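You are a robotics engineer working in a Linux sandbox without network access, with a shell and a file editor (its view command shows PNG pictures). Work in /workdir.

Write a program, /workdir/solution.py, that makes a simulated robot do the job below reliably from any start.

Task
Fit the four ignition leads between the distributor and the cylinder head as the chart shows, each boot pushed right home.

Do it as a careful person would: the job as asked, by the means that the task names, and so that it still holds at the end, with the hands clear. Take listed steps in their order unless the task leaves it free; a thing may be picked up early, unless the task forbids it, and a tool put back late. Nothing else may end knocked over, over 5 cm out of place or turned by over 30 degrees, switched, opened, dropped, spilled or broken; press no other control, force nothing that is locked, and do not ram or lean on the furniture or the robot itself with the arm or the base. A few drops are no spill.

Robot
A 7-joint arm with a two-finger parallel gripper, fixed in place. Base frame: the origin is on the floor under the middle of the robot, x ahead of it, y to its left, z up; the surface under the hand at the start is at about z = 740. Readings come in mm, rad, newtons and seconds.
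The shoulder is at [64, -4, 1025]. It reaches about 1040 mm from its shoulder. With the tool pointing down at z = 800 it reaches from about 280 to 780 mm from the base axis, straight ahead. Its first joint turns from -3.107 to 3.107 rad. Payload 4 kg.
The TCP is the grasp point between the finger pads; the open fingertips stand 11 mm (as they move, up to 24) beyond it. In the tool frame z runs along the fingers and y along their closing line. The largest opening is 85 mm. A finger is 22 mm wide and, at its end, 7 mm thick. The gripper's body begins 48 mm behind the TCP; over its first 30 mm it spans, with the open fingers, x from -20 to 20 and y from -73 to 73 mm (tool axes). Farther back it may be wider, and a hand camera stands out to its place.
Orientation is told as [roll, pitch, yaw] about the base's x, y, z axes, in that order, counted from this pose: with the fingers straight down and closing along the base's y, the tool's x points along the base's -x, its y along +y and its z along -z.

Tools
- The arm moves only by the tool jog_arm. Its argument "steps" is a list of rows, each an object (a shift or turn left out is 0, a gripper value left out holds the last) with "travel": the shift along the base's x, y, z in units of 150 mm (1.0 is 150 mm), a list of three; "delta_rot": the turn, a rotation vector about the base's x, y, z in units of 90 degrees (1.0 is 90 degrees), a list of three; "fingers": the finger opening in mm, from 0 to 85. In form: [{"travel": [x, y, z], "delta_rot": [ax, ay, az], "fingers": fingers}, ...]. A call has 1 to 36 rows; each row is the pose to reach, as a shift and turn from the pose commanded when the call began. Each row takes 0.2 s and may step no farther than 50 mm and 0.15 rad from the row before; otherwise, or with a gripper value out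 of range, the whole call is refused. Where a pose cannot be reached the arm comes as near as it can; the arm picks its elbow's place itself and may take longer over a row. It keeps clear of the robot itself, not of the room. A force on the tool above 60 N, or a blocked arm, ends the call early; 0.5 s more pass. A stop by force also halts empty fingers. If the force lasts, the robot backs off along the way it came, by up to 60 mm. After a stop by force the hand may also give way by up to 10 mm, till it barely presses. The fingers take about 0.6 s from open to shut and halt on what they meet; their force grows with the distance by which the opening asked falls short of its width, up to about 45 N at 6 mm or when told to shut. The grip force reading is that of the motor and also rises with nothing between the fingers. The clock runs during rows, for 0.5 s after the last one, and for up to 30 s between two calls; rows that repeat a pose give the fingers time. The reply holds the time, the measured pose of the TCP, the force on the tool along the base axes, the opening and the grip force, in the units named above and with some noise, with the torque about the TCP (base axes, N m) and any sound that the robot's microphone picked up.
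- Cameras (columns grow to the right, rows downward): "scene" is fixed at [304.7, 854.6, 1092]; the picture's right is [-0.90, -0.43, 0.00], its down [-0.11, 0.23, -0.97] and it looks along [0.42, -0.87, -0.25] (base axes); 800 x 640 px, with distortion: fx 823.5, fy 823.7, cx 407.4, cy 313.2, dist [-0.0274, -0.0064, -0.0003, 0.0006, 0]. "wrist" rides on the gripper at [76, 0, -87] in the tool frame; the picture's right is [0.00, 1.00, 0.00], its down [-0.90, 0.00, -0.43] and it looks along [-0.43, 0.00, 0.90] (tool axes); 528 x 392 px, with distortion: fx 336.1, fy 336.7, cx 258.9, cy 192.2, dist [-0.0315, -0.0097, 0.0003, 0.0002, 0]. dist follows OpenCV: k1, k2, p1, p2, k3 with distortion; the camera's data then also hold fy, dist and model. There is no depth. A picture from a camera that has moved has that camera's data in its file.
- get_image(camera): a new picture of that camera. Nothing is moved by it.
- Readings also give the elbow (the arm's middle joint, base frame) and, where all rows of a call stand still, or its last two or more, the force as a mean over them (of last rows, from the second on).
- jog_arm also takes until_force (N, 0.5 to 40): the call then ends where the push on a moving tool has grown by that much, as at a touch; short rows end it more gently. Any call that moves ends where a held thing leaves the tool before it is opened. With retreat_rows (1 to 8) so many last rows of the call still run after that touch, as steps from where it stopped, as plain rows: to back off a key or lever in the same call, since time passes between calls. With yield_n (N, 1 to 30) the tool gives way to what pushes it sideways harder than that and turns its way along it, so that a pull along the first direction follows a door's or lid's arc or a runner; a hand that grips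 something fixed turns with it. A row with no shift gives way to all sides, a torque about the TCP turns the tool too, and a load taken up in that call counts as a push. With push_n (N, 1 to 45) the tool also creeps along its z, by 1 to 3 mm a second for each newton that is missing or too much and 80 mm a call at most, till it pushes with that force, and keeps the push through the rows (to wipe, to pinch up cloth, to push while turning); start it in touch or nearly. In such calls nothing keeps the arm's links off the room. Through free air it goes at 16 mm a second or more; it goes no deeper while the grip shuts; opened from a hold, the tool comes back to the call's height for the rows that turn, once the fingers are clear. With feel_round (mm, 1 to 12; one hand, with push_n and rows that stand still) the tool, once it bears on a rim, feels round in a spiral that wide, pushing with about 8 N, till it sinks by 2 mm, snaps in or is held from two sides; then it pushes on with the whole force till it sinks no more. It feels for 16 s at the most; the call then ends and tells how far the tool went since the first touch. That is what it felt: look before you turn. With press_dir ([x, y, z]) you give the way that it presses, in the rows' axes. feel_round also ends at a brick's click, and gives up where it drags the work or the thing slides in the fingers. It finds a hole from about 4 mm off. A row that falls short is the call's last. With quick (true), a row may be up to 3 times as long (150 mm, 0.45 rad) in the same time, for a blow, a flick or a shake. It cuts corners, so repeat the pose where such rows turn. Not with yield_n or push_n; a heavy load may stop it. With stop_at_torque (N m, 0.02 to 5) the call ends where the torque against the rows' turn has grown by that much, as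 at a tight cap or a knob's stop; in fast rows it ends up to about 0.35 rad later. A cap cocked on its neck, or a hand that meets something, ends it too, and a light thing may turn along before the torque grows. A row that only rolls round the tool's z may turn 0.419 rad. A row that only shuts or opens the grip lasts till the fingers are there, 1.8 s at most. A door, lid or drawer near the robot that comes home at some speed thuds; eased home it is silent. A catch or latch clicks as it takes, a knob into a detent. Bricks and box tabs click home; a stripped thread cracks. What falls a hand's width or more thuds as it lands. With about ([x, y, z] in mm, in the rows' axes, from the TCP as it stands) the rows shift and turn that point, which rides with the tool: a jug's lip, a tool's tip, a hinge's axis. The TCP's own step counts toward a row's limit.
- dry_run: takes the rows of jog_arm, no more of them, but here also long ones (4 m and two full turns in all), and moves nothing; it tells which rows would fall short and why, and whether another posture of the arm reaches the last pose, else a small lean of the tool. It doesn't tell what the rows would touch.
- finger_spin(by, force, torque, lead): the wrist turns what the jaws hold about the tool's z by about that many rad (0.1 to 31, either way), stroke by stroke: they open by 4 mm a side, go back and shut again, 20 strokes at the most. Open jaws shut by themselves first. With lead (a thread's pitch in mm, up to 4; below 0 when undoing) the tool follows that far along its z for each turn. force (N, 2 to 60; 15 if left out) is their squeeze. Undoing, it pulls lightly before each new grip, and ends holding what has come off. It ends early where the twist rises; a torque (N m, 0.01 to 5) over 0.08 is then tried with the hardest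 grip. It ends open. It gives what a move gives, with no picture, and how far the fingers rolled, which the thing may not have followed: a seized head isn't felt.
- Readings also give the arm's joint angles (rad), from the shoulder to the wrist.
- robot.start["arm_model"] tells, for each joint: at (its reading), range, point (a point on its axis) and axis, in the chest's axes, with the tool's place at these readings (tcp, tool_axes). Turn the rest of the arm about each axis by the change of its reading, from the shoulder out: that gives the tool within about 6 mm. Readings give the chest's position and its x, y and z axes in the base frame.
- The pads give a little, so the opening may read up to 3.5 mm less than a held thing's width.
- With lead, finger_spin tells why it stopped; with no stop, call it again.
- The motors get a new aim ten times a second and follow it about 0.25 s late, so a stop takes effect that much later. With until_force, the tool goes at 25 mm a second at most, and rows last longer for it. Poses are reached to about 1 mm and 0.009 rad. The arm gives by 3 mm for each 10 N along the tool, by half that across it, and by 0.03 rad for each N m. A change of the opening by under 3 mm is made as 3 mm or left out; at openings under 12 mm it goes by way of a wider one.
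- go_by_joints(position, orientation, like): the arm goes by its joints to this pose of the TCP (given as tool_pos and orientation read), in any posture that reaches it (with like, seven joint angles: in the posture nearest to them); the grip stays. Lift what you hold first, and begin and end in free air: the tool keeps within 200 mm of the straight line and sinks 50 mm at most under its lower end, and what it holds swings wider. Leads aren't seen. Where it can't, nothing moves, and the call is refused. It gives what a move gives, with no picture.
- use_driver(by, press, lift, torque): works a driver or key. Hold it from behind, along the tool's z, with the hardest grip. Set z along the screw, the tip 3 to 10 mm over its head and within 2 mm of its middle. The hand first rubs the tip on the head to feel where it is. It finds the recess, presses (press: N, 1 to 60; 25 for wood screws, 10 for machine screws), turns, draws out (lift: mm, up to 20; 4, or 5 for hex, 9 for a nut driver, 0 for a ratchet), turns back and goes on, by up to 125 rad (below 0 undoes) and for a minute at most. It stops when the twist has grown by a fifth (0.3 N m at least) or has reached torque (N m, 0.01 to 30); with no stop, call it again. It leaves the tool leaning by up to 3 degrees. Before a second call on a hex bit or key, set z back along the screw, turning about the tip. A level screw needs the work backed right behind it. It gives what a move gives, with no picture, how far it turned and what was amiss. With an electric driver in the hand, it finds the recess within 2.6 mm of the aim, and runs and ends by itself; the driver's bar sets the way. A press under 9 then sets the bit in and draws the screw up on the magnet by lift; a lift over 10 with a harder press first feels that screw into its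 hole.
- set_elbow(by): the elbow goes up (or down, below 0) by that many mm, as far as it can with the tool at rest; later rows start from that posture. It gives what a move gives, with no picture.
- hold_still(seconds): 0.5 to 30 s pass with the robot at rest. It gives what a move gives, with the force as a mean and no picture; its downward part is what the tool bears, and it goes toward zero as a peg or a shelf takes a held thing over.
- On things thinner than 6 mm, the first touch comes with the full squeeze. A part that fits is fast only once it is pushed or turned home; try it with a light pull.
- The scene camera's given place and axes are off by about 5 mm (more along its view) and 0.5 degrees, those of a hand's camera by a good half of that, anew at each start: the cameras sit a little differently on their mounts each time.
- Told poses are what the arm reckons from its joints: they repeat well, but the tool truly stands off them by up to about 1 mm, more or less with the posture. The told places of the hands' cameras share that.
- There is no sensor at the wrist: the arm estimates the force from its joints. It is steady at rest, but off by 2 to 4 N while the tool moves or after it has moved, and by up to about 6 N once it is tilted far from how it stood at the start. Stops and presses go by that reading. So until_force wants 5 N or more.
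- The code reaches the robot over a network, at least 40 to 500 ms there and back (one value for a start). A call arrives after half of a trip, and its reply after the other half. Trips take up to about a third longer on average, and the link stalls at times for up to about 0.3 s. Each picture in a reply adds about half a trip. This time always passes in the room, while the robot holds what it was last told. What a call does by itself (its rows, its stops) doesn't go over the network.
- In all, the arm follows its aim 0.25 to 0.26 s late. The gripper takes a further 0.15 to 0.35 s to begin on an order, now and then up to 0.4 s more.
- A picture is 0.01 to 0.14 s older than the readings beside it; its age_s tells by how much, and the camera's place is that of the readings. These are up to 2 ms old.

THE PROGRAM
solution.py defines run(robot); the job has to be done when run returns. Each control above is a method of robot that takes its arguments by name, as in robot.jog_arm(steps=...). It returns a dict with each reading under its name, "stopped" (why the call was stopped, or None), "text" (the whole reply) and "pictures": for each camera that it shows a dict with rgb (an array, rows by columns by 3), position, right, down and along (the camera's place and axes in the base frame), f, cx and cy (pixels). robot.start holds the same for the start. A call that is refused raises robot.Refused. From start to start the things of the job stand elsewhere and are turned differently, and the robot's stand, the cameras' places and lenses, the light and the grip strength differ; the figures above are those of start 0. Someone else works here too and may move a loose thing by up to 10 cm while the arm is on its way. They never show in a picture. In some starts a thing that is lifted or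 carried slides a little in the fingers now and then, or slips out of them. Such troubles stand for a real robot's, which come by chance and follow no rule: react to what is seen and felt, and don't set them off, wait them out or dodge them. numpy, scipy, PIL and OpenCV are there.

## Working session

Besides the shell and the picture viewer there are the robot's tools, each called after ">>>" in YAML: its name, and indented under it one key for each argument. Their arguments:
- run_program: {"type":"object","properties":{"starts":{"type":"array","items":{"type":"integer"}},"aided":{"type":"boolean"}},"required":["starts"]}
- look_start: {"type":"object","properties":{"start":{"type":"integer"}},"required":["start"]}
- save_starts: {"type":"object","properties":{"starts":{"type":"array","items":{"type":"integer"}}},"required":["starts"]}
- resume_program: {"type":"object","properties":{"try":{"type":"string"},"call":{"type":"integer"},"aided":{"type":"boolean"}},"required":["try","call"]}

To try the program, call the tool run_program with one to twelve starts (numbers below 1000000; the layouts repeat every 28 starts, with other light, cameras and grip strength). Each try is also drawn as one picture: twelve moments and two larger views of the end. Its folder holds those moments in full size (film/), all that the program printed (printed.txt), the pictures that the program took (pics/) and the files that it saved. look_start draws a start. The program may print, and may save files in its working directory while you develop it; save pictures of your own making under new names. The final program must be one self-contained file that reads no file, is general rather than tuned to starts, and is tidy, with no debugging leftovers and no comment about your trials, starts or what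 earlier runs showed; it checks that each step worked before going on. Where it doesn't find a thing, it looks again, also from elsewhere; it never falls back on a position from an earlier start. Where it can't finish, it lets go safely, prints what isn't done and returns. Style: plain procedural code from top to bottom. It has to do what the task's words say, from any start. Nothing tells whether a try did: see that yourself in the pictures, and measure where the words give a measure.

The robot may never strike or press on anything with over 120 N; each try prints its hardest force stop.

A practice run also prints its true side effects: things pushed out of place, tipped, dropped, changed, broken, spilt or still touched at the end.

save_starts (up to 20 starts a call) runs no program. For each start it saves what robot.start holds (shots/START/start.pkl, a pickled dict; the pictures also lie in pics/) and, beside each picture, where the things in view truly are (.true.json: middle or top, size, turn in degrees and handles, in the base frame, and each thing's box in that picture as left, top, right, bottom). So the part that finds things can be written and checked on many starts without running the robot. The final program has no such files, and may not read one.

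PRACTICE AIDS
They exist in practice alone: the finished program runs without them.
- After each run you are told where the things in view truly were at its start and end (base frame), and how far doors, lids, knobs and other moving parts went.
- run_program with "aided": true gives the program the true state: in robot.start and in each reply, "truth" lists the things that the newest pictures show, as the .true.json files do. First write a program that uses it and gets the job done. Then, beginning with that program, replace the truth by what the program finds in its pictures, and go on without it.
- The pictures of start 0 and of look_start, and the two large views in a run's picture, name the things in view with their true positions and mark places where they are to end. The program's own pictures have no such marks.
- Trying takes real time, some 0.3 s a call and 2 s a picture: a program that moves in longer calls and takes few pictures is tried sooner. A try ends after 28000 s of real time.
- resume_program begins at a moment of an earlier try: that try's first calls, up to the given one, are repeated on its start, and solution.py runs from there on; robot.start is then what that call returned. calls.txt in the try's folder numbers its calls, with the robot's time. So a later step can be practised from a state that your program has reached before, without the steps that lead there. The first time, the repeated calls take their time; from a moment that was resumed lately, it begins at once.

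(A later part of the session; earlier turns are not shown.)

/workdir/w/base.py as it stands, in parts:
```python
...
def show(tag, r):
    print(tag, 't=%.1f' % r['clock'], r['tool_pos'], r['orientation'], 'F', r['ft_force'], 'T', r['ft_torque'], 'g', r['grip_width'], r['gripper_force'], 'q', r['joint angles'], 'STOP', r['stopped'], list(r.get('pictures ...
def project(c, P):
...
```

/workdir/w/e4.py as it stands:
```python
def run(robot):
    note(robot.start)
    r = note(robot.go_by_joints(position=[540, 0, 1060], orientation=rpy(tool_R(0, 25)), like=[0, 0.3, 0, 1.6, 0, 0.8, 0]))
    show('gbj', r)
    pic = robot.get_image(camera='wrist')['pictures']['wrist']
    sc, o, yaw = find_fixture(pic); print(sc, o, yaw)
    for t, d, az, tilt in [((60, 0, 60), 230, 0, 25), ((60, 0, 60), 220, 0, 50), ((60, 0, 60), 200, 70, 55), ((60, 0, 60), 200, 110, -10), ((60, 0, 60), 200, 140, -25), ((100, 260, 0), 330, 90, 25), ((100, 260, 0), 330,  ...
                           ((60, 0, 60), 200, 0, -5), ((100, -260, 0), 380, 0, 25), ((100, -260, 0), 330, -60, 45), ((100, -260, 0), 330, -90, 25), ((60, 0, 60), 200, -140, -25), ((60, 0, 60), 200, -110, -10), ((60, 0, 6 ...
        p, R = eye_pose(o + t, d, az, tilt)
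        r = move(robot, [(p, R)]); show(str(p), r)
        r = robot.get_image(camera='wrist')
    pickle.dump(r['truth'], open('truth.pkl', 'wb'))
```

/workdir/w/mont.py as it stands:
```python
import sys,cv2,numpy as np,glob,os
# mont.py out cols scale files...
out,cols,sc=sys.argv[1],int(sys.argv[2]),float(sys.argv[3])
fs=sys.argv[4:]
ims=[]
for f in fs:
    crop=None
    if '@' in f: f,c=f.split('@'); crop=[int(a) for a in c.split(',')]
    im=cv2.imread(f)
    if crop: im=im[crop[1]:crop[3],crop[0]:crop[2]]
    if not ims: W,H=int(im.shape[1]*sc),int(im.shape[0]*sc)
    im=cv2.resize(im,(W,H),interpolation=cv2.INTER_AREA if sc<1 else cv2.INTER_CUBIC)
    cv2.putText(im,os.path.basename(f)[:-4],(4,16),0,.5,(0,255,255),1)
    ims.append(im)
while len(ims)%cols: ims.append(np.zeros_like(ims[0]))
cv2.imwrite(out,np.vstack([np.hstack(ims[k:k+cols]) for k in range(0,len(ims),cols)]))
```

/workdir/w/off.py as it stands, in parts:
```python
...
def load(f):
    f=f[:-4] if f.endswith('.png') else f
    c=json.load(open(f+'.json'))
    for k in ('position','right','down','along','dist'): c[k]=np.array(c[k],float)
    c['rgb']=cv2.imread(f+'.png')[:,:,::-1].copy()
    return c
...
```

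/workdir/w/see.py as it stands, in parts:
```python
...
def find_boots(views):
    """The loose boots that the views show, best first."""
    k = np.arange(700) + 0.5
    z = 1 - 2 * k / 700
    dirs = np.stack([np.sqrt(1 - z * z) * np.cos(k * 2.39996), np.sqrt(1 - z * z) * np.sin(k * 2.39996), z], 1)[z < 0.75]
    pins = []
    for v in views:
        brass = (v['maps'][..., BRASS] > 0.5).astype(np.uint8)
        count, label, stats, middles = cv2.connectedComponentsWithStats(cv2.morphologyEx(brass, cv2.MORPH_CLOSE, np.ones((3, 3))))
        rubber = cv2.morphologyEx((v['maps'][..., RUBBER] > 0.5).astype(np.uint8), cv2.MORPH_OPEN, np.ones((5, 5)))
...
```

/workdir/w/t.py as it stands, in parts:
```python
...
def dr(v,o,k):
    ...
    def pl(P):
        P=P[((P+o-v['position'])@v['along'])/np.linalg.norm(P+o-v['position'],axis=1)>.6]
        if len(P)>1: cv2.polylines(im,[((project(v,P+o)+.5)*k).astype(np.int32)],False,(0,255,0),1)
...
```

```bash
cd /workdir && python3 w/mont.py w/a.png 3 0.75 runs/004_start0/pics/{009,012,016,020}_scene.png runs/007_start0/film/{09_63s,11_64s}.png && python3 - <<'E'
exec(open('/workdir/w/off.py').read())
for s in range(28):
    fs=glob.glob(f'shots/{s}/pics/*.true.json')
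    T={}
    for f in fs:
        d=json.load(open(f))
        for t in (d if isinstance(d,list) else d.get('things',d)):
            T[(t['name'],tuple(t.get('centre',t.get('top',()))))]=t
    if s==0:
        for t in T.values(): print(t)
E
```

```text
{'name': 'ignition lead', 'centre': [672.0, 276.0, 744.0], 'corners': [[569.0, 241.0, 747.0], [782.0, 262.0, 747.0], [782.0, 262.0, 747.0], [569.0, 241.0, 747.0]], 'top_z': 747.0, 'box': [239, 455, 442, 510]}
{'name': 'ignition lead boot', 'centre': [544.0, 239.0, 747.0], 'size': [16.0, 16.0, 54.0], 'yaw': 96.0, 'tilt': 90, 'foot_top_z': [737.0, 758.0], 'box': [440, 486, 501, 510]}
{'name': 'ignition lead boot', 'centre': [807.0, 265.0, 747.0], 'size': [16.0, 16.0, 54.0], 'yaw': 96.0, 'tilt': 90, 'foot_top_z': [737.0, 758.0], 'box': [191, 445, 241, 465]}
{'name': 'ignition lead', 'centre': [631.0, 374.0, 744.0], 'corners': [[541.0, 311.0, 747.0], [739.0, 393.0, 747.0], [739.0, 393.0, 747.0], [541.0, 311.0, 747.0]], 'top_z': 747.0, 'box': [186, 522, 438, 577]}
{'name': 'ignition lead boot', 'centre': [518.0, 302.0, 747.0], 'size': [16.0, 16.0, 54.0], 'yaw': 112.0, 'tilt': 90, 'foot_top_z': [737.0, 758.0], 'box': [438, 526, 505, 548]}
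{'name': 'ignition lead boot', 'centre': [762.0, 402.0, 747.0], 'size': [16.0, 16.0, 54.0], 'yaw': 112.0, 'tilt': 90, 'foot_top_z': [737.0, 758.0], 'box': [122, 515, 188, 536]}
{'name': 'ignition lead', 'centre': [616.0, -157.0, 746.0], 'corners': [[693.0, -245.0, 752.0], [693.0, -245.0, 752.0], [567.0, -50.0, 747.0], [567.0, -50.0, 747.0]], 'top_z': 752.0, 'box': [493, 335, 549, 379]}
{'name': 'ignition lead boot', 'centre': [548.0, -33.0, 747.0], 'size': [16.0, 16.0, 54.0], 'yaw': 48.0, 'tilt': 90, 'foot_top_z': [737.0, 758.0], 'box': [537, 389, 565, 411]}
{'name': 'ignition lead boot', 'centre': [705.0, -267.0, 753.0], 'size': [16.0, 16.0, 54.0], 'yaw': 40.0, 'tilt': 94, 'foot_top_z': [741.0, 766.0], 'box': [487, 322, 499, 339]}
{'name': 'ignition lead', 'centre': [650.0, -266.0, 744.0], 'corners': [[759.0, -259.0, 747.0], [759.0, -259.0, 747.0], [548.0, -223.0, 747.0], [548.0, -223.0, 747.0]], 'top_z': 747.0, 'box': [457, 330, 586, 358]}
{'name': 'ignition lead boot', 'centre': [524.0, -219.0, 747.0], 'size': [16.0, 16.0, 54.0], 'yaw': 80.0, 'tilt': 90, 'foot_top_z': [737.0, 758.0], 'box': [586, 351, 625, 366]}
{'name': 'ignition lead boot', 'centre': [784.0, -263.0, 747.0], 'size': [16.0, 16.0, 54.0], 'yaw': 81.0, 'tilt': 90, 'foot_top_z': [737.0, 758.0], 'box': [427, 322, 459, 335]}
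```

View /workdir/w/a.png

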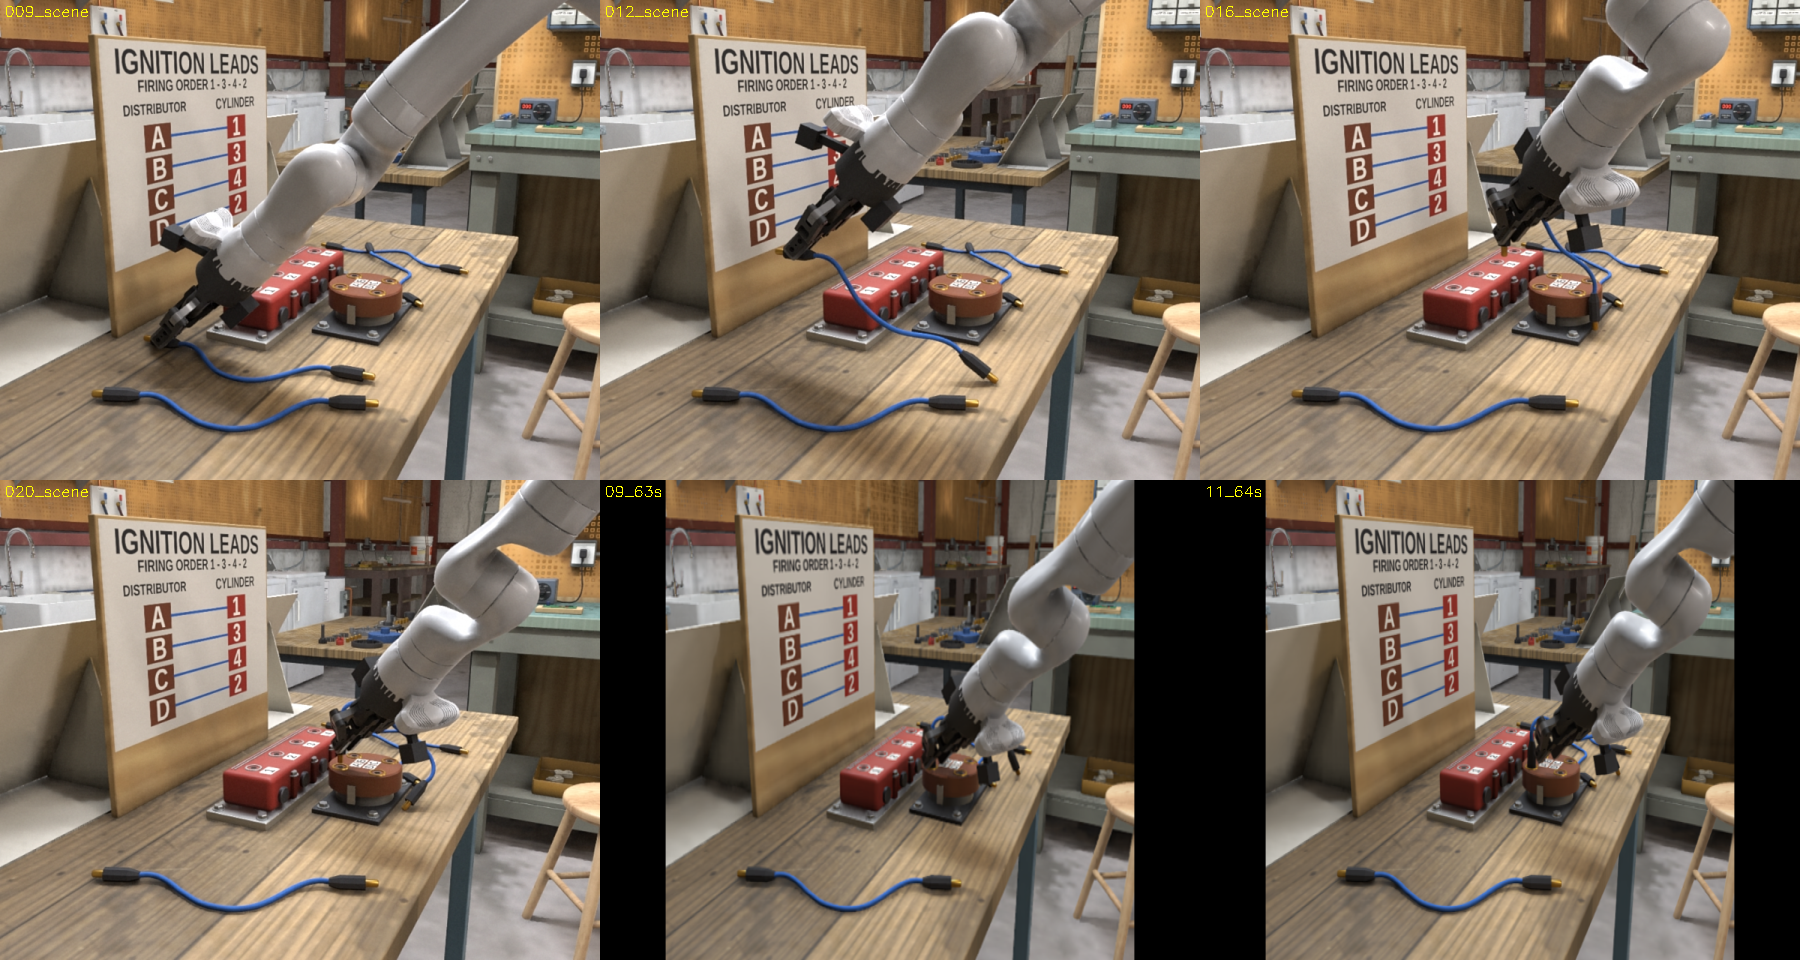

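```bash
cd /workdir && python3 w/mont.py w/a.png 3 1.1 runs/004_start0/pics/{004,010,013,017,021,024}_wrist.png && cut -c1-150 runs/007_start0/printed.txt; nproc; python3 - <<'E'
import pickle
s=pickle.load(open('/workdir/shots/0/start.pkl','rb'))
print(s['arm_model'])
E
```

```text
 [ 0.  0. -3.] sh [623.53  87.53 812.76] F [2.5, 0.5, 0.0]  
 [ 0.  0. -5.] sh [623.61  87.31 810.46] F [2.6, 1.3, -0.3]  
 [ 0.02  0.16 -7.  ] sh [623.81  87.3  808.56] F [2.4, 0.7, 0.2]  
 [ 0.   0.2 -9. ] sh [623.36  87.48 807.6 ] F [1.7, 0.4, 3.0]  
 [ -0.16   0.18 -11.  ] sh [623.46  87.68 806.3 ] F [1.5, 0.4, 4.2]  
 [ -0.36   0.16 -13.  ] sh [623.33  87.63 805.76] F [0.5, 0.8, 7.3]  
 [ -0.76   0.22 -15.  ] sh [623.36  87.57 804.99] F [-0.4, 1.3, 9.9]  
 [ -1.34   0.38 -17.  ] sh [623.04  87.6  802.23] F [2.5, 0.0, 7.7]  
 [ -1.34   0.28 -19.  ] sh [623.08  87.6  801.69] F [0.2, 0.7, 10.5]  
[([623.0, 88.0, 815.0], 1, [788.0, 842.0])]
 [ -1.8    0.32 -21.  ] sh [623.02  87.57 801.28] F [1.2, 1.1, 13.3]  
 [ -2.06   0.44 -23.  ] sh [623.09  87.57 801.02] F [0.9, 1.0, 15.7]  
 [ -2.38   0.54 -25.  ] sh [623.1   87.84 800.6 ] F [0.0, 0.7, 19.4]  
 [ -2.88   0.58 -27.  ] sh [623.07  87.71 799.65] F [1.1, 0.7, 21.2]  
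 [ -3.16   0.62 -29.  ] sh [623.02  87.77 799.69] F [0.3, 0.9, 25.0]  
 [ -3.6   0.7 -31. ] sh [622.97  87.82 799.61] F [-0.2, 1.2, 27.1]  
 [ -4.14   0.84 -33.  ] sh [623.13  87.85 795.81] F [1.7, 0.9, 24.3]  {'heard': 'snap'}
 [ -4.3    0.92 -35.  ] sh [623.17  87.8  795.81] F [2.8, 1.3, 26.4]  
[([623.0, 88.0, 809.0], 1, [782.0, 836.0])]
 [ -4.24   1.08 -37.  ] sh [623.19  87.73 795.75] F [1.9, 1.6, 30.3]  
 [ -4.36   1.3  -39.  ] sh [623.21  87.83 795.72] F [1.2, 1.6, 34.4]  
 [ -4.62   1.52 -41.  ] sh [623.38  87.78 795.68] F [0.1, 1.7, 37.9]  
 [ -5.1    1.76 -43.  ] sh [623.47  87.86 795.64] F [0.2, 1.1, 41.1]  
 [ -5.56   1.88 -45.  ] sh [623.43  87.81 795.45] F [1.2, 1.6, 44.6]  
 [ -5.82   2.1  -47.  ] sh [623.58  87.74 795.31] F [0.6, 2.0, 48.3]  
 [ -6.2   2.4 -49. ] sh [623.86  87.71 795.11] F [0.5, 1.2, 51.2]  
 [ -6.6    2.54 -51.  ] sh [624.06  87.82 795.03] F [1.4, 1.6, 54.1]  
[([623.0, 88.0, 809.0], 0, [782.0, 836.0])]
[([623.0, 88.0, 809.0], 0, [782.0, 836.0])]
 [ -6.6    2.54 -41.  ] sh [623.94  87.82 794.99] F [5.1, 0.0, 34.8]  
 [ -6.6    2.54 -31.  ] sh [623.6   87.84 794.98] F [9.6, -1.4, 15.9]  
[([623.0, 88.0, 809.0], 0, [782.0, 836.0])]
[([623.0, 88.0, 809.0], 0, [782.0, 836.0])]
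2
{'at': [0.80076, 0.66061, 1.56032, 1.67377, -0.66357, 1.48196, -2.31605], 'range': [[-3.05433, 3.05433], [-2.19911, 2.19911], [-3.05433, 3.05433], [0.03491, 2.53073], [-3.05433, 3.05433], [-2.04204, 2.04204], [-3.05433, 3.05433]], 'point': [[60.0, 0.0, -128.4], [63.9, -3.7, 0.0], [158.3, 84.5, 166.1], [251.6, 180.8, 328.3], [395.9, 31.9, 306.2], [467.6, -45.5, 296.9], [467.9, -45.5, 129.4]], 'axis': [[0.0, 0.0, 1.0], [-0.7179, 0.6961, 0.0], [-0.4271, -0.4405, -0.7897], [0.5422, 0.5741, -0.6135], [-0.6758, 0.7318, 0.0876], [0.7347, 0.6784, 0.0001], [-0.0008, 0.0007, 1.0]], 'slides': [False, False, False, False, False, False, False], 'tcp': [468.0, -45.6, -12.6], 'tool_axes': [[-1.0, -0.0004, -0.0008], [-0.0004, 1.0, -0.0007], [0.0008, -0.0007, -1.0]]}
```

View /workdir/w/a.png

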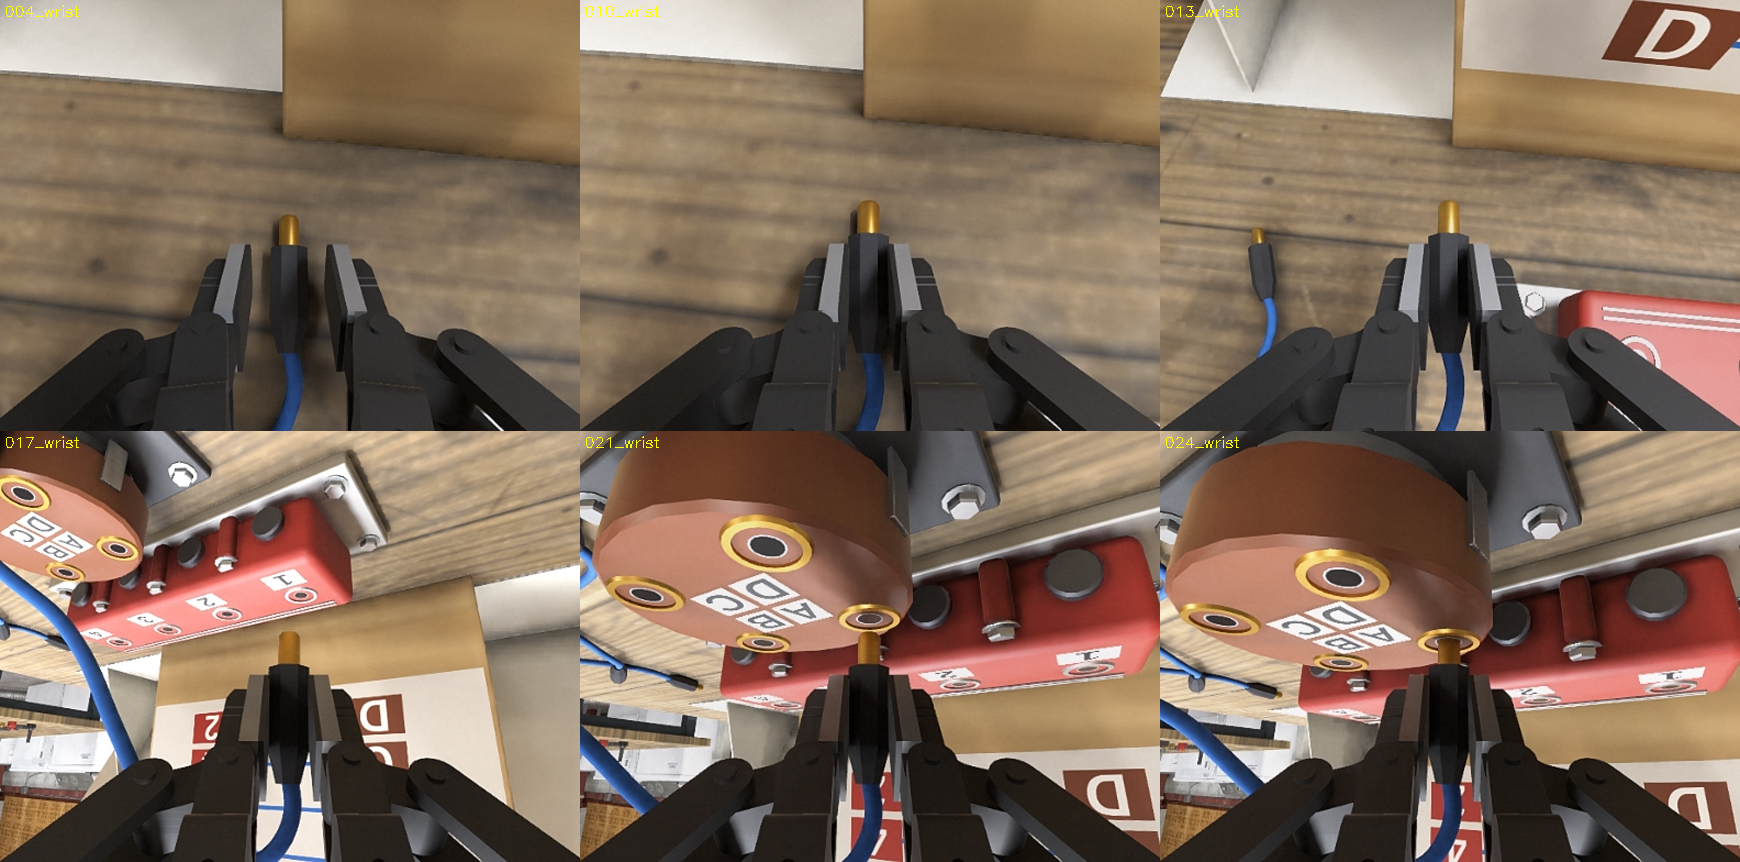

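```bash
mkdir -p /workdir/s && cd /workdir/s && cat > 0head.py <<'E'
"""Fits four ignition leads between a distributor and a cylinder head, as the chart shows.

Lengths are in mm. A boot is known by its shoulder `at` and the direction `d` of its pin.
A pose is a pair: the place of the TCP and the tool's axes as the columns of a matrix.
"""
import cv2
import numpy as np
from scipy.optimize import least_squares
from scipy.spatial import ConvexHull
from scipy.spatial.transform import Rotation
import pickle, time  #D
np.set_printoptions(precision=2, suppress=True, linewidth=200)  #D

UP = np.array([0.0, 0.0, 1.0])
BENCH_Z = 740.0

# The robot.
FINGERS_DOWN = np.diag([-1.0, 1.0, -1.0])
LENS_AT = np.array([76.0, 0.0, -87.0])
LENS_AXES = np.array([[0.0, -0.903, -0.43], [1.0, 0.0, 0.0], [0.0, -0.43, 0.903]])
REST_POSTURE = np.array([0.0, -0.15, 0.0, 1.35, 0.0, 1.3, 0.0])
WIDE, AJAR, SHUT = 85.0, 28.0, 15.0

# A lead: its pin, the straight part of its boot, the whole boot, and the cable between the boots.
PIN, BODY, BOOT, CABLE = 14.0, 28.0, 40.0, 250.0

# The engine parts and what stands round them, from the bench under the distributor's middle.
SOCKETS = {'A': (28, 28, 56.4), 'B': (28, -28, 56.4), 'C': (-28, -28, 56.4), 'D': (-28, 28, 56.4),
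           '1': (129, 102, 62.4), '2': (129, 34, 62.4), '3': (129, -34, 62.4), '4': (129, -102, 62.4)}
BLOCKS = np.array([((-143, -1500, -80), (400, 1500, 0)), ((-50, -79, -9), (50, 79, 8)),
                   ((78, -160, -9), (174, 160, 8)), ((86, -131, 0), (166, 131, 62)),
                   ((72, -116, 0), (90, 116, 48)), ((284, -215, 0), (400, 215, 440)),
                   ((300, -1500, 0), (400, 1500, 260))], np.float32)
POSTS = [(0, 0, 55, 56)] + [(x, side * y, 9, 16) for x, y in ((-37, 66), (37, 66), (90, 147), (162, 147))
                            for side in (-1, 1)]

# The layers of a classified picture.
RUBBER, BRASS, BLUE, SHOWN = range(4)

# What is known at present: the last reply, the arm's model, the engine's place, the boots.
S = {}


def log(*a):  #D
    with open('log.txt', 'a') as f:  #D
        print('%3d %6.1f' % (S.get('calls', 0), S['reply']['clock']), *a, file=f)  #D
#D
#D
# ---------------------------------------------------------------- geometry

def unit(v):
    return v / np.linalg.norm(v, axis=-1, keepdims=True)


def length(v):
    return np.linalg.norm(v, axis=-1)


def ramp(v, zero, one):
    return np.clip((v - zero) / (one - zero), 0, 1)


def wrap(degrees):
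    return (degrees + 180) % 360 - 180


def bearing(v):
    return np.degrees(np.arctan2(v[..., 1], v[..., 0]))


def spin(degrees):
    c, s = np.cos(np.radians(degrees)), np.sin(np.radians(degrees))
    return np.array([[c, -s, 0], [s, c, 0], [0, 0, 1]])


def heading(degrees):
    return spin(degrees)[:, 0]


def turned(vector):
    return Rotation.from_rotvec(vector).as_matrix()


def turn_of(R):
    return Rotation.from_matrix(R).as_rotvec()


def turn_onto(a, b):
    """The shortest turn that takes direction a to direction b, as a rotation vector."""
    axis = np.cross(a, b)
    return axis / (length(axis) + 1e-12) * np.arctan2(length(axis), a @ b)


def across(d):
    """Two unit vectors square to the direction(s) d."""
    a = unit(np.cross(d, np.where(np.abs(d[..., 2:]) < 0.9, UP, [1.0, 0, 0])))
    return a, np.cross(d, a)


def on_bench(x, y, z=0.0):
    """A place told from the distributor's foot, in the base frame."""
    return S['origin'] + spin(S['yaw']) @ (x, y, z)


def between(poses, step, turn):
    """The way through the poses, without the first, cut into steps no longer than `step` and `turn`."""
    rows = []
    for (pa, Ra), (pb, Rb) in zip(poses, poses[1:]):
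        swing = turn_of(Rb @ Ra.T)
        n = int(max(1, np.ceil(length(pb - pa) / step), np.ceil(length(swing) / turn)))
        share = np.arange(1, n + 1)[:, None] / n
        rows += zip(pa + (pb - pa) * share, turned(swing * share) @ Ra)
    return rows


def stacked(poses):
    return np.array([p for p, _ in poses]), np.array([R for _, R in poses])


E
cat > 1see.py <<'E'
# ---------------------------------------------------------------- pictures

def project(view, P):
    d = P - view['position']
    z = np.maximum(d @ view['along'], 1.0)
    x, y = d @ view['right'] / z, d @ view['down'] / z
    k1, k2, p1, p2, k3 = view['dist']
    r2 = np.minimum(x * x + y * y, 1.5)
    g = 1 + r2 * (k1 + r2 * (k2 + r2 * k3))
    return np.stack([view['f'] * (x * g + 2 * p1 * x * y + p2 * (r2 + 2 * x * x)) + view['cx'],
                     view['fy'] * (y * g + p1 * (r2 + 2 * y * y) + 2 * p2 * x * y) + view['cy']], -1)


def sight_line(view, pixel):
    K = np.array([[view['f'], 0, view['cx']], [0, view['fy'], view['cy']], [0, 0, 1]])
    x, y = cv2.undistortPoints(np.array([[pixel]], float), K, np.array(view['dist'], float)).ravel()
    return unit(x * view['right'] + y * view['down'] + view['along'])


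def sample(image, pixels):
    """The image's values at any array of pixels; zero outside it."""
    flat = pixels.reshape(-1, 2).astype(np.float32)
    grid = np.concatenate([flat, np.zeros((-len(flat) % 1024, 2), np.float32)]).reshape(-1, 1024, 2)
    values = cv2.remap(image, grid, None, cv2.INTER_LINEAR, borderMode=cv2.BORDER_CONSTANT)
    return values.reshape((-1,) + image.shape[2:])[:len(flat)].reshape(pixels.shape[:-1] + image.shape[2:])


def remount(view, mount):
    """The view with its camera shifted and turned on its mount (camera axes; mm, mrad)."""
    A = np.stack([view['right'], view['down'], view['along']], 1)
    B = A @ turned(mount[3:] / 1000)
    return dict(view, position=view['position'] + A @ mount[:3], right=B[:, 0], down=B[:, 1], along=B[:, 2])


def classify(view, width):
    """Maps of how much each pixel looks like rubber, brass and cable, and of where the fingers hide nothing."""
    rgb = cv2.GaussianBlur(view['rgb'].astype(np.float32), (0, 0), 0.7)
    lens = remount(dict(view, position=LENS_AT, **dict(zip(('right', 'down', 'along'), LENS_AXES.T))), S['mount'])
    shown = np.ones(rgb.shape[:2], np.uint8)
    for corners, _ in finger_parts(width):
        outline = project(lens, np.maximum(corners, (-99, -99, -62))).astype(np.int32)
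        cv2.fillConvexPoly(shown, cv2.convexHull(outline), 0)
    shown = cv2.erode(shown, np.ones((5, 5), np.uint8))
    r, g, b = rgb.transpose(2, 0, 1)
    warm, hue = (r - b) / (r + b + 20), (g - b) / (np.abs(r - b) + 1)
    wood = (shown > 0) & (warm > 0.06) & (warm < 0.32) & (hue > 0.42) & (hue < 1.1) & (r > 60) & (r < 235)
    if wood.sum() > 2000:
        tone = np.median(rgb[wood], axis=0)
        rgb = rgb * (np.array([1.15, 1.0, 0.77]) * tone[1] / tone).astype(np.float32)
    r, g, b = rgb.transpose(2, 0, 1)
    warm, hue = (r - b) / (r + b + 10), (g - b) / (np.abs(r - b) + 1)
    rubber = ramp(warm, 0.15, 0.05) * ramp(warm, -0.27, -0.12) * ramp(rgb.max(2), 140, 100)
    brass = ramp(warm, 0.24, 0.40) * ramp(hue, 0.3, 0.42)
    blue = ramp(warm, -0.10, -0.28) * ramp(b - r, 12, 30)
    return (np.dstack([rubber, brass, blue, np.ones_like(blue)]) * shown[..., None]).astype(np.float32)


def cable_ridge(maps):
    """A map that is 1 along the middle of each cable and falls off to its sides, with the map of what is shown."""
    inside = cv2.distanceTransform((maps[..., BLUE] > 0.4).astype(np.uint8), cv2.DIST_L2, 5)
    ridge = np.sqrt(inside / np.maximum(cv2.dilate(inside, np.ones((9, 9))), 1))
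    ridge = 0.85 * cv2.GaussianBlur(ridge, (0, 0), 1.0) + 0.15 * cv2.GaussianBlur(ridge, (0, 0), 4.0)
    return np.dstack([ridge, maps[..., SHOWN]])


def take_view(robot):
    """A classified picture from the wrist camera."""
    reply = robot.get_image(camera='wrist')
    S['calls'] = S.get('calls', 0) + 1; S['truth'] = reply.get('truth'); S['npic'] = S.get('npic', 0) + 1  #D
    view = dict(reply['pictures']['wrist'])
    for key in ('position', 'right', 'down', 'along'):
        view[key] = np.array(view[key], float)
    view = remount(view, S['mount'])
    view['maps'] = classify(view, S['reply']['grip_width'])
    view['ridge'] = cable_ridge(view['maps'])
    view['n'] = S['npic']  #D
    pickle.dump({k: S.get(k) for k in ('reply', 'truth', 'mount', 'origin', 'yaw', 'sockets', 'fitted', 'boots', 'npic', 'arm')}, open('meta.pkl', 'ab'))  #D
    return view


# ---------------------------------------------------------------- finding the sockets

def redness(rgb):
    f = rgb.astype(np.float32)
    return (f[..., 0] - f[..., 1]) / (f[..., 0] + f[..., 1] + 40)


def find_engine(view):
    """The best match of the eight sockets in a view: its score, the distributor's foot and the yaw."""
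    xs, ys = np.arange(250.0, 1000), np.arange(-500.0, 500)
    X, Y = np.meshgrid(xs, ys, indexing='ij')
    r = np.hypot(*np.meshgrid(np.arange(-14, 15), np.arange(-14, 15)))
    rings = cv2.GaussianBlur((((r > 5.4) & (r < 9.4)) | (r > 12)).astype(np.float32), (0, 0), 1.0)[2:-2, 2:-2]
    match = {}
    for height in {s[2] for s in SOCKETS.values()}:
        top = sample(redness(view['rgb']), project(view, np.stack([X, Y, np.full_like(X, BENCH_Z + height)], -1)))
        likeness = np.clip(cv2.matchTemplate(top, rings, cv2.TM_CCOEFF_NORMED), 0, 1)
        match[height] = cv2.dilate(np.pad(likeness, 12), np.ones((3, 3)))
    best = (0, None, None)
    for yaw in np.arange(-45.0, 46):
        score = 0
        for s in SOCKETS.values():
            dx, dy, _ = np.rint(spin(yaw) @ s).astype(int)
            score = score + np.roll(match[s[2]], (-dx, -dy), (0, 1)) / len(SOCKETS)
        i, j = np.unravel_index(np.argmax(score), score.shape)
        if score[i, j] > best[0]:
            best = (score[i, j], np.array([xs[i], ys[j], BENCH_Z]), yaw)
    return best


def centre_socket(view, guess, reach):
    """Where on its plane the socket near `guess` shows in a view, and how round it looks there."""
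    image = np.dstack([np.sqrt(view['rgb'].astype(np.float32)).mean(2), 12 * redness(view['rgb'])])
    angle = np.linspace(0, 2 * np.pi, 32, endpoint=False)
    for span, pitch, radii in ((reach, 0.5, np.arange(3, 14.1, 1.0)), (0.6, 0.1, np.arange(3, 7.6, 0.5))):
        shifts = np.arange(-span, span + 1e-6, pitch)
        centres = guess + np.array([(a, b, 0) for a in shifts for b in shifts])
        rings = np.stack([np.outer(radii, np.cos(angle)), np.outer(radii, np.sin(angle)),
                          np.outer(radii > 8, np.full(32, 0.7))], -1)
        slope = np.diff(sample(image, project(view, centres[:, None, None] + rings)), axis=1)
        even = (slope.mean(2) ** 2).sum((1, 2))
        k = np.argmax(even)
        guess = centres[k]
    return guess, even[k] / ((slope[k] ** 2).mean(1).sum() + 1e-6)


def calibrate(views, origin, yaw):
    """Fits the camera's mount and the sockets' places to the views; tells whether enough sockets agreed."""
    local = np.array(list(SOCKETS.values()), float)
    on_head = np.array([name.isdigit() for name in SOCKETS])

    def places(x):
        return origin + x[6:9] + (local + np.outer(on_head, x[10:13])) @ spin(yaw + x[9]).T

    def misfit(x, seen):
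        cameras, P = [remount(v, x[:6]) for v in views], places(x)
        errors = [(project(cameras[i], P[j]) - pixel) * mm / 0.4 for i, j, pixel, mm in seen]
        return np.concatenate(errors + [x[:3] / 3, x[3:6] / 5, [x[8] / 5], x[10:] / 3])

    x = np.zeros(13)
    for reach in (8.0, 2.5):
        seen = []
        for i, view in enumerate(remount(v, x[:6]) for v in views):
            for j, guess in enumerate(places(x)):
                centre, roundness = centre_socket(view, guess, reach)
                if roundness > 0.6:
                    seen.append((i, j, project(view, centre), length(centre - view['position']) / view['f']))
        x = least_squares(misfit, x, loss='soft_l1', args=(seen,)).x
    agreed = (length(misfit(x, seen)[:2 * len(seen)].reshape(-1, 2)) < 3).sum()
    log('calib', x, len(seen), agreed)  #D
    if agreed >= 16:
        S.update(mount=x[:6], origin=origin + (x[6], x[7], 0), yaw=yaw + x[9], sockets=dict(zip(SOCKETS, places(x))))
    return agreed >= 16


# ---------------------------------------------------------------- finding boots and cables

def boot_score(views, at, d, needed=2.0):
    """How well boots (rows of `at` and `d`) match the views, from 0 to 1; full marks take `needed` views."""
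    spots = np.array([(s, t) for s in (-6, -16, -26) for t in (-4.5, 4.5)]
                     + [(-34, 0), (6, 0), (11, 0), (-44, 0), (-47, 0)]
                     + [(s, t) for s in (-5, -18, -32) for t in (-11.5, 11.5)])
    total = weight = 0
    for v in views:
        side = np.cross(d, unit(at - v['position']))
        sine = length(side)
        side = side / (sine[:, None] + 1e-9)
        m = sample(v['maps'], project(v, at[:, None] + spots[:, :1] * d[:, None] + spots[:, 1:] * side[:, None]))
        ends = (m[:, 7:9, BRASS].mean(1) + 0.15) * (m[:, 9:11, BLUE].mean(1) + 0.15) / 1.15 ** 2
        fit = m[:, :7, RUBBER].mean(1) ** 2 * np.sqrt(ends) * (1 - 0.6 * m[:, 11:, RUBBER].mean(1))
        w = ramp(m[:, :11, SHOWN].mean(1), 0.8, 1.0) * ramp(sine, 0.25, 0.55) * in_sight(v, (at - 15 * d).mean(0))
        total, weight = total + w * fit, weight + w
    return total / np.maximum(weight, needed)


def boot_outline(view, at, d):
    """Points on a boot's outline in a view: their places, outward directions and what lies inside."""
    back = unit(view['position'] - at)
    n = unit(np.cross(d, back))
    near, ahead = np.cross(n, d), np.cross(back, n)
    toward = d @ back > 0
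    points = []
    for side in (-n, n):
        points += [(at + s * d + np.interp(s, (-BOOT, -BODY), (4.4, 7.7)) * side, side, RUBBER)
                   for s in np.arange(-37, -1, 3.0)]
        points += [(at + s * d + 4.2 * side, side, BRASS) for s in (5, 8, 11)]
    ends = [(at, 4.2 if toward else 7.7, ahead, RUBBER), (at - BOOT * d, 4.4 if toward else 3.0, -ahead, RUBBER),
            (at + (PIN - 1.5) * d + 1.4 * ahead, -2.8 if toward else 2.8, ahead, BRASS)]
    for centre, radius, outward, kind in ends:
        points += [(centre + t * n + radius * np.sqrt(1 - (t / radius) ** 2) * near, outward, kind)
                   for t in (-2, -0.7, 0.7, 2)]
    return [np.array(column) for column in zip(*points)]


def edge_gaps(view, at, d, span):
    """A boot's outline in a view, how far outside it the picture's edges lie, and how clear they are."""
    P, N, kind = boot_outline(view, at, d)
    offsets = np.arange(-span - 1, span + 1.01, 0.25)
    m = sample(view['maps'], project(view, P[:, None] + offsets[:, None] * N[:, None]))
    line = m[np.arange(len(P)), :, kind]
    drop = line[:, :-8] - line[:, 8:]
    top = drop.max(1, keepdims=True)
    peak = np.abs(np.arange(drop.shape[1]) - drop.argmax(1)[:, None]) <= 8
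    w = np.clip(drop - 0.6 * top, 0, None) * peak + 1e-9
    clear = ramp(top[:, 0], 0.25, 0.7) * (m[..., SHOWN].min(1) > 0.9)
    return P, N, kind, w @ offsets[4:-4] / w.sum(1), clear


def fit_boot(views, at, d, doubt=(30.0, 1.0), spans=(3.5, 2.5, 1.5)):
    """Fits a boot's outline to the edges in the views; `doubt` (mm, rad) is how far off the guess may be."""
    at0, d0 = at, d
    for span in spans:
        a, b = across(d)
        rows, gaps, weights = [np.zeros((0, 7))], [[]], [[]]
        for v in views:
            if length(np.cross(d, unit(at - v['position']))) > 0.35 and in_sight(v, at - 15 * d):
                P, N, kind, gap, clear = edge_gaps(v, at, d, span)
                s = (P - at) @ d
                rows.append(np.column_stack([N, s * (N @ a), s * (N @ b), kind == RUBBER, kind == BRASS]))
                gaps.append(gap)
                weights.append(clear * np.where(kind == BRASS, 0.6, 1) * 200 / max(length(at - v['position']), 150))
        A, y, w = np.concatenate(rows), np.concatenate(gaps), np.concatenate(weights)
        prior = np.diag(1 / np.array([doubt[0]] * 3 + [doubt[1]] * 2 + [0.4, 0.4]))
        pull = prior @ np.r_[at0 - at, (d0 - d) @ a, (d0 - d) @ b, 0, 0]
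        x = np.zeros(7)
        for tolerance in (3.0, 1.0, 0.6, 0.5):
            k = w / np.sqrt(1 + ((A @ x - y) / tolerance) ** 2)
            x = np.linalg.lstsq(np.vstack([A * k[:, None], prior]), np.r_[y * k, pull], rcond=None)[0]
        at, d = at + x[:3], unit(d + x[3] * a + x[4] * b)
    return at, d


def find_pins(views):
    """Places where brass next to rubber shows in more than one view."""
    pins = []
    for v in views:
        brass = cv2.morphologyEx((v['maps'][..., BRASS] > 0.5).astype(np.uint8), cv2.MORPH_CLOSE, np.ones((3, 3)))
        rubber = cv2.morphologyEx((v['maps'][..., RUBBER] > 0.5).astype(np.uint8), cv2.MORPH_OPEN, np.ones((5, 5)))
        _, label, stats, middles = cv2.connectedComponentsWithStats(brass)
        for i in np.unique(label[cv2.dilate(rubber, np.ones((9, 9))) > 0]):
            if i == 0 or not 8 < stats[i, cv2.CC_STAT_AREA] < 2000:
                continue
            P = v['position'] + np.arange(80, 750, 2.5)[:, None] * sight_line(v, middles[i])
            P = P[(P[:, 2] > BENCH_Z - 80) & (P[:, 2] < BENCH_Z + 200) & (solid_gap(P) > -6)]
            if len(P) < 3:
                continue
            agree = sum(sample(u['maps'], project(u, P))[:, BRASS] for u in views if u is not v)
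            agree = np.convolve(agree, [1 / 3] * 3, 'same')
            for _ in range(2):
                j = np.argmax(agree)
                if agree[j] > 0.4 and all(length(P[j] - pin) > 3 for pin in pins):
                    pins.append(P[j])
                agree[max(j - 6, 0):j + 7] = 0
    return pins


def find_boots(views):
    """The loose boots that the views show, best first."""
    k = np.arange(700) + 0.5
    z = 1 - 2 * k / 700
    directions = np.stack([np.sqrt(1 - z * z) * np.cos(k * 2.39996), np.sqrt(1 - z * z) * np.sin(k * 2.39996), z], 1)
    directions = directions[z < 0.75]
    found = []
    for pin in find_pins(views):
        at = pin - 7.5 * directions
        score = boot_score(views, at, directions)
        j = np.argmax(score)
        if score[j] > 0.3:
            at, d = fit_boot(views, at[j], directions[j])
            found.append({'at': at, 'd': d, 'socket': None, 'score': boot_score(views, at[None], d[None])[0]})
    boots = []
    for boot in sorted(found, key=lambda b: -b['score']):
        if boot['score'] > 0.45 and all(length(middle(boot) - middle(b)) > 11 for b in boots):
            boots.append(boot)
    return boots


def middle(boot):
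    return boot['at'] - 15 * boot['d']


def tail(boot):
    return boot['at'] - BOOT * boot['d']


def trace_cable(views, boot, others):
    """Follows the cable from a boot's tail through space; gives its points and the boot at its other end, if seen."""
    step = 5.0
    bends = np.array([(0, 0)] + [(r * np.cos(a + r * 9), r * np.sin(a + r * 9))
                                 for r, n in ((0.1, 6), (0.22, 8), (0.4, 10)) for a in np.arange(n) * 2 * np.pi / n])
    paths, heads, cost, seen = tail(boot)[None, None], -boot['d'][None], np.zeros(1), np.ones((1, 1))
    arrivals = []
    for n in range(1, int((CABLE + 25) / step)):
        a, b = across(heads)
        h = unit(heads[:, None] + bends[:, :1] * a[:, None] + bends[:, 1:] * b[:, None])
        P = paths[:, -1:] + step * h
        m = np.array([sample(v['ridge'], project(v, P)) * in_sight(v, P[0, 0]) for v in views])
        good = ((m[..., 0] * m[..., 1]).sum(0) + 0.25) / (m[..., 1].sum(0) + 0.5)
        total = (cost[:, None] + 1 - good + 1.5 * (bends ** 2).sum(1)
                 + 0.3 * ramp(P[..., 2], BENCH_Z + 2, BENCH_Z - 2)).ravel()
        order = np.argsort(total)[:2500]
        cell = np.floor(np.concatenate([P / 1.5, h / 0.2], 2).reshape(-1, 6)[order]) @ (997 ** 0.5) ** np.arange(6)
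        order = order[np.sort(np.unique(cell, return_index=True)[1])[:250]]
        parent = order // len(bends)
        paths = np.concatenate([paths[parent], P.reshape(-1, 1, 3)[order]], 1)
        seen = np.concatenate([seen[parent], good.reshape(-1, 1)[order]], 1)
        heads, cost = h.reshape(-1, 3)[order], total[order]
        for other in others if n * step > CABLE - 25 else ():
            there = np.flatnonzero((length(paths[:, -1] - tail(other)) < 6) & (heads @ other['d'] > 0.6))
            if len(there):
                arrivals.append((cost[there[0]] / n, paths[there[0]], other))
    if arrivals:
        return min(arrivals, key=lambda arrival: arrival[0])[1:]
    return paths[0][:np.argmax(np.cumsum(seen[0] - 0.55)) + 1], None


def read_bench(views):
    """All boots in the views, loose or fitted, each with its cable and the boot at its other end."""
    boots = [{'at': S['sockets'][name], 'd': -UP, 'socket': name} for name in S['fitted']]
    boots += [b for b in find_boots(views) if all(length(middle(b) - middle(other)) > 11 for other in boots)]
    for boot in boots:
        boot['cable'], boot['mate'] = trace_cable(views, boot, [b for b in boots if b is not boot])
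    for boot in boots:
        mate = boot['mate']
        if mate is not None and mate['mate'] is None:
            mate['cable'], mate['mate'] = boot['cable'][::-1], boot
    return boots


E
cat > 2model.py <<'E'
# ---------------------------------------------------------------- the hand and the room round it

def finger_parts(width):
    """The fingers as convex slabs in the tool frame: their corners and the spacing of test points on them."""
    h = width / 2
    tip = np.sqrt(57.5 ** 2 - (h - 5.5) ** 2) - 33.4
    swing = np.arcsin(37 / 57.5) - np.arcsin((h - 5.5) / 57.5) - 0.12
    ky, kz = 30.6 + 31.7 * np.cos(swing), -83.5 + 31.7 * np.sin(swing)
    outlines = [(11, [(h, tip), (h + 7, tip), (h, tip - 37), (h + 7, tip - 37)], 6),
                (9, [(h + 7, tip - 15), (h + 12, tip - 18), (h + 7, tip - 37), (h + 19, tip - 37)], 9),
                (14, [(h + 3, tip - 37), (h + 19, tip - 38), (h + 3, tip - 55), (h + 34, tip - 50)], 10),
                (20, [(h + 2, tip - 39), (h + 14, tip - 39), (7, -78), (20, -78)], 14),
                (12, [(h + 20, tip - 54), (h + 31, tip - 48), (ky - 20, kz - 14), (ky + 8, kz)], 14)]
    return [(np.array([(x, side * y, z) for x in (-half, half) for y, z in outline], float), pitch)
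            for half, outline, pitch in outlines for side in (-1, 1)]


def box(lo, hi):
    return np.array([(x, y, z) for x in (lo[0], hi[0]) for z in (lo[2], hi[2]) for y in (lo[1], hi[1])], float)


def hand_model(width):
    """The hand at an opening: points on it, the room that each should keep, and the planes of its convex parts."""
    if width not in S['hands']:
        lens = box((-14, -13, -28), (14, 13, -1)) @ LENS_AXES.T + LENS_AT
        parts = finger_parts(width) + [
            (box((-30, -37, -105), (30, 37, -66)), 20), (box((-38, -38, -150), (38, 38, -105)), 26),
            (box((-60, -20, -122), (-36, 20, -86)), 14), (lens, 14), (box((36, -8, -122), (80, 8, -100)), 16),
            (box((36, -45, -160), (76, 45, -126)), 20), (box((-42, -42, -350), (42, 42, -150)), 42)]
        points = []
        for corners, pitch in parts:
            c = corners.reshape(2, 2, 2, 3)
            counts = [int(np.ceil(length(np.diff(c, axis=k)).max() / pitch)) + 1 for k in range(3)]
            u = np.stack(np.meshgrid(*[np.linspace(0, 1, n) for n in counts], indexing='ij'), -1).reshape(-1, 3)
            u = u[((u == 0) | (u == 1)).any(1)]
            w = np.stack([1 - u, u], -1)
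            points.append(np.einsum('ni,nj,nk,ijkx->nx', w[:, 0], w[:, 1], w[:, 2], c))
        points = np.concatenate(points)
        jaws = box((-11, -width / 2, -13), (11, width / 2, 24))
        planes = [np.unique(ConvexHull(c).equations.round(5), axis=0) for c in [c for c, _ in parts] + [jaws]]
        S['hands'][width] = points, 0.6 + 0.05 * (24 - points[:, 2]), planes
    return S['hands'][width]


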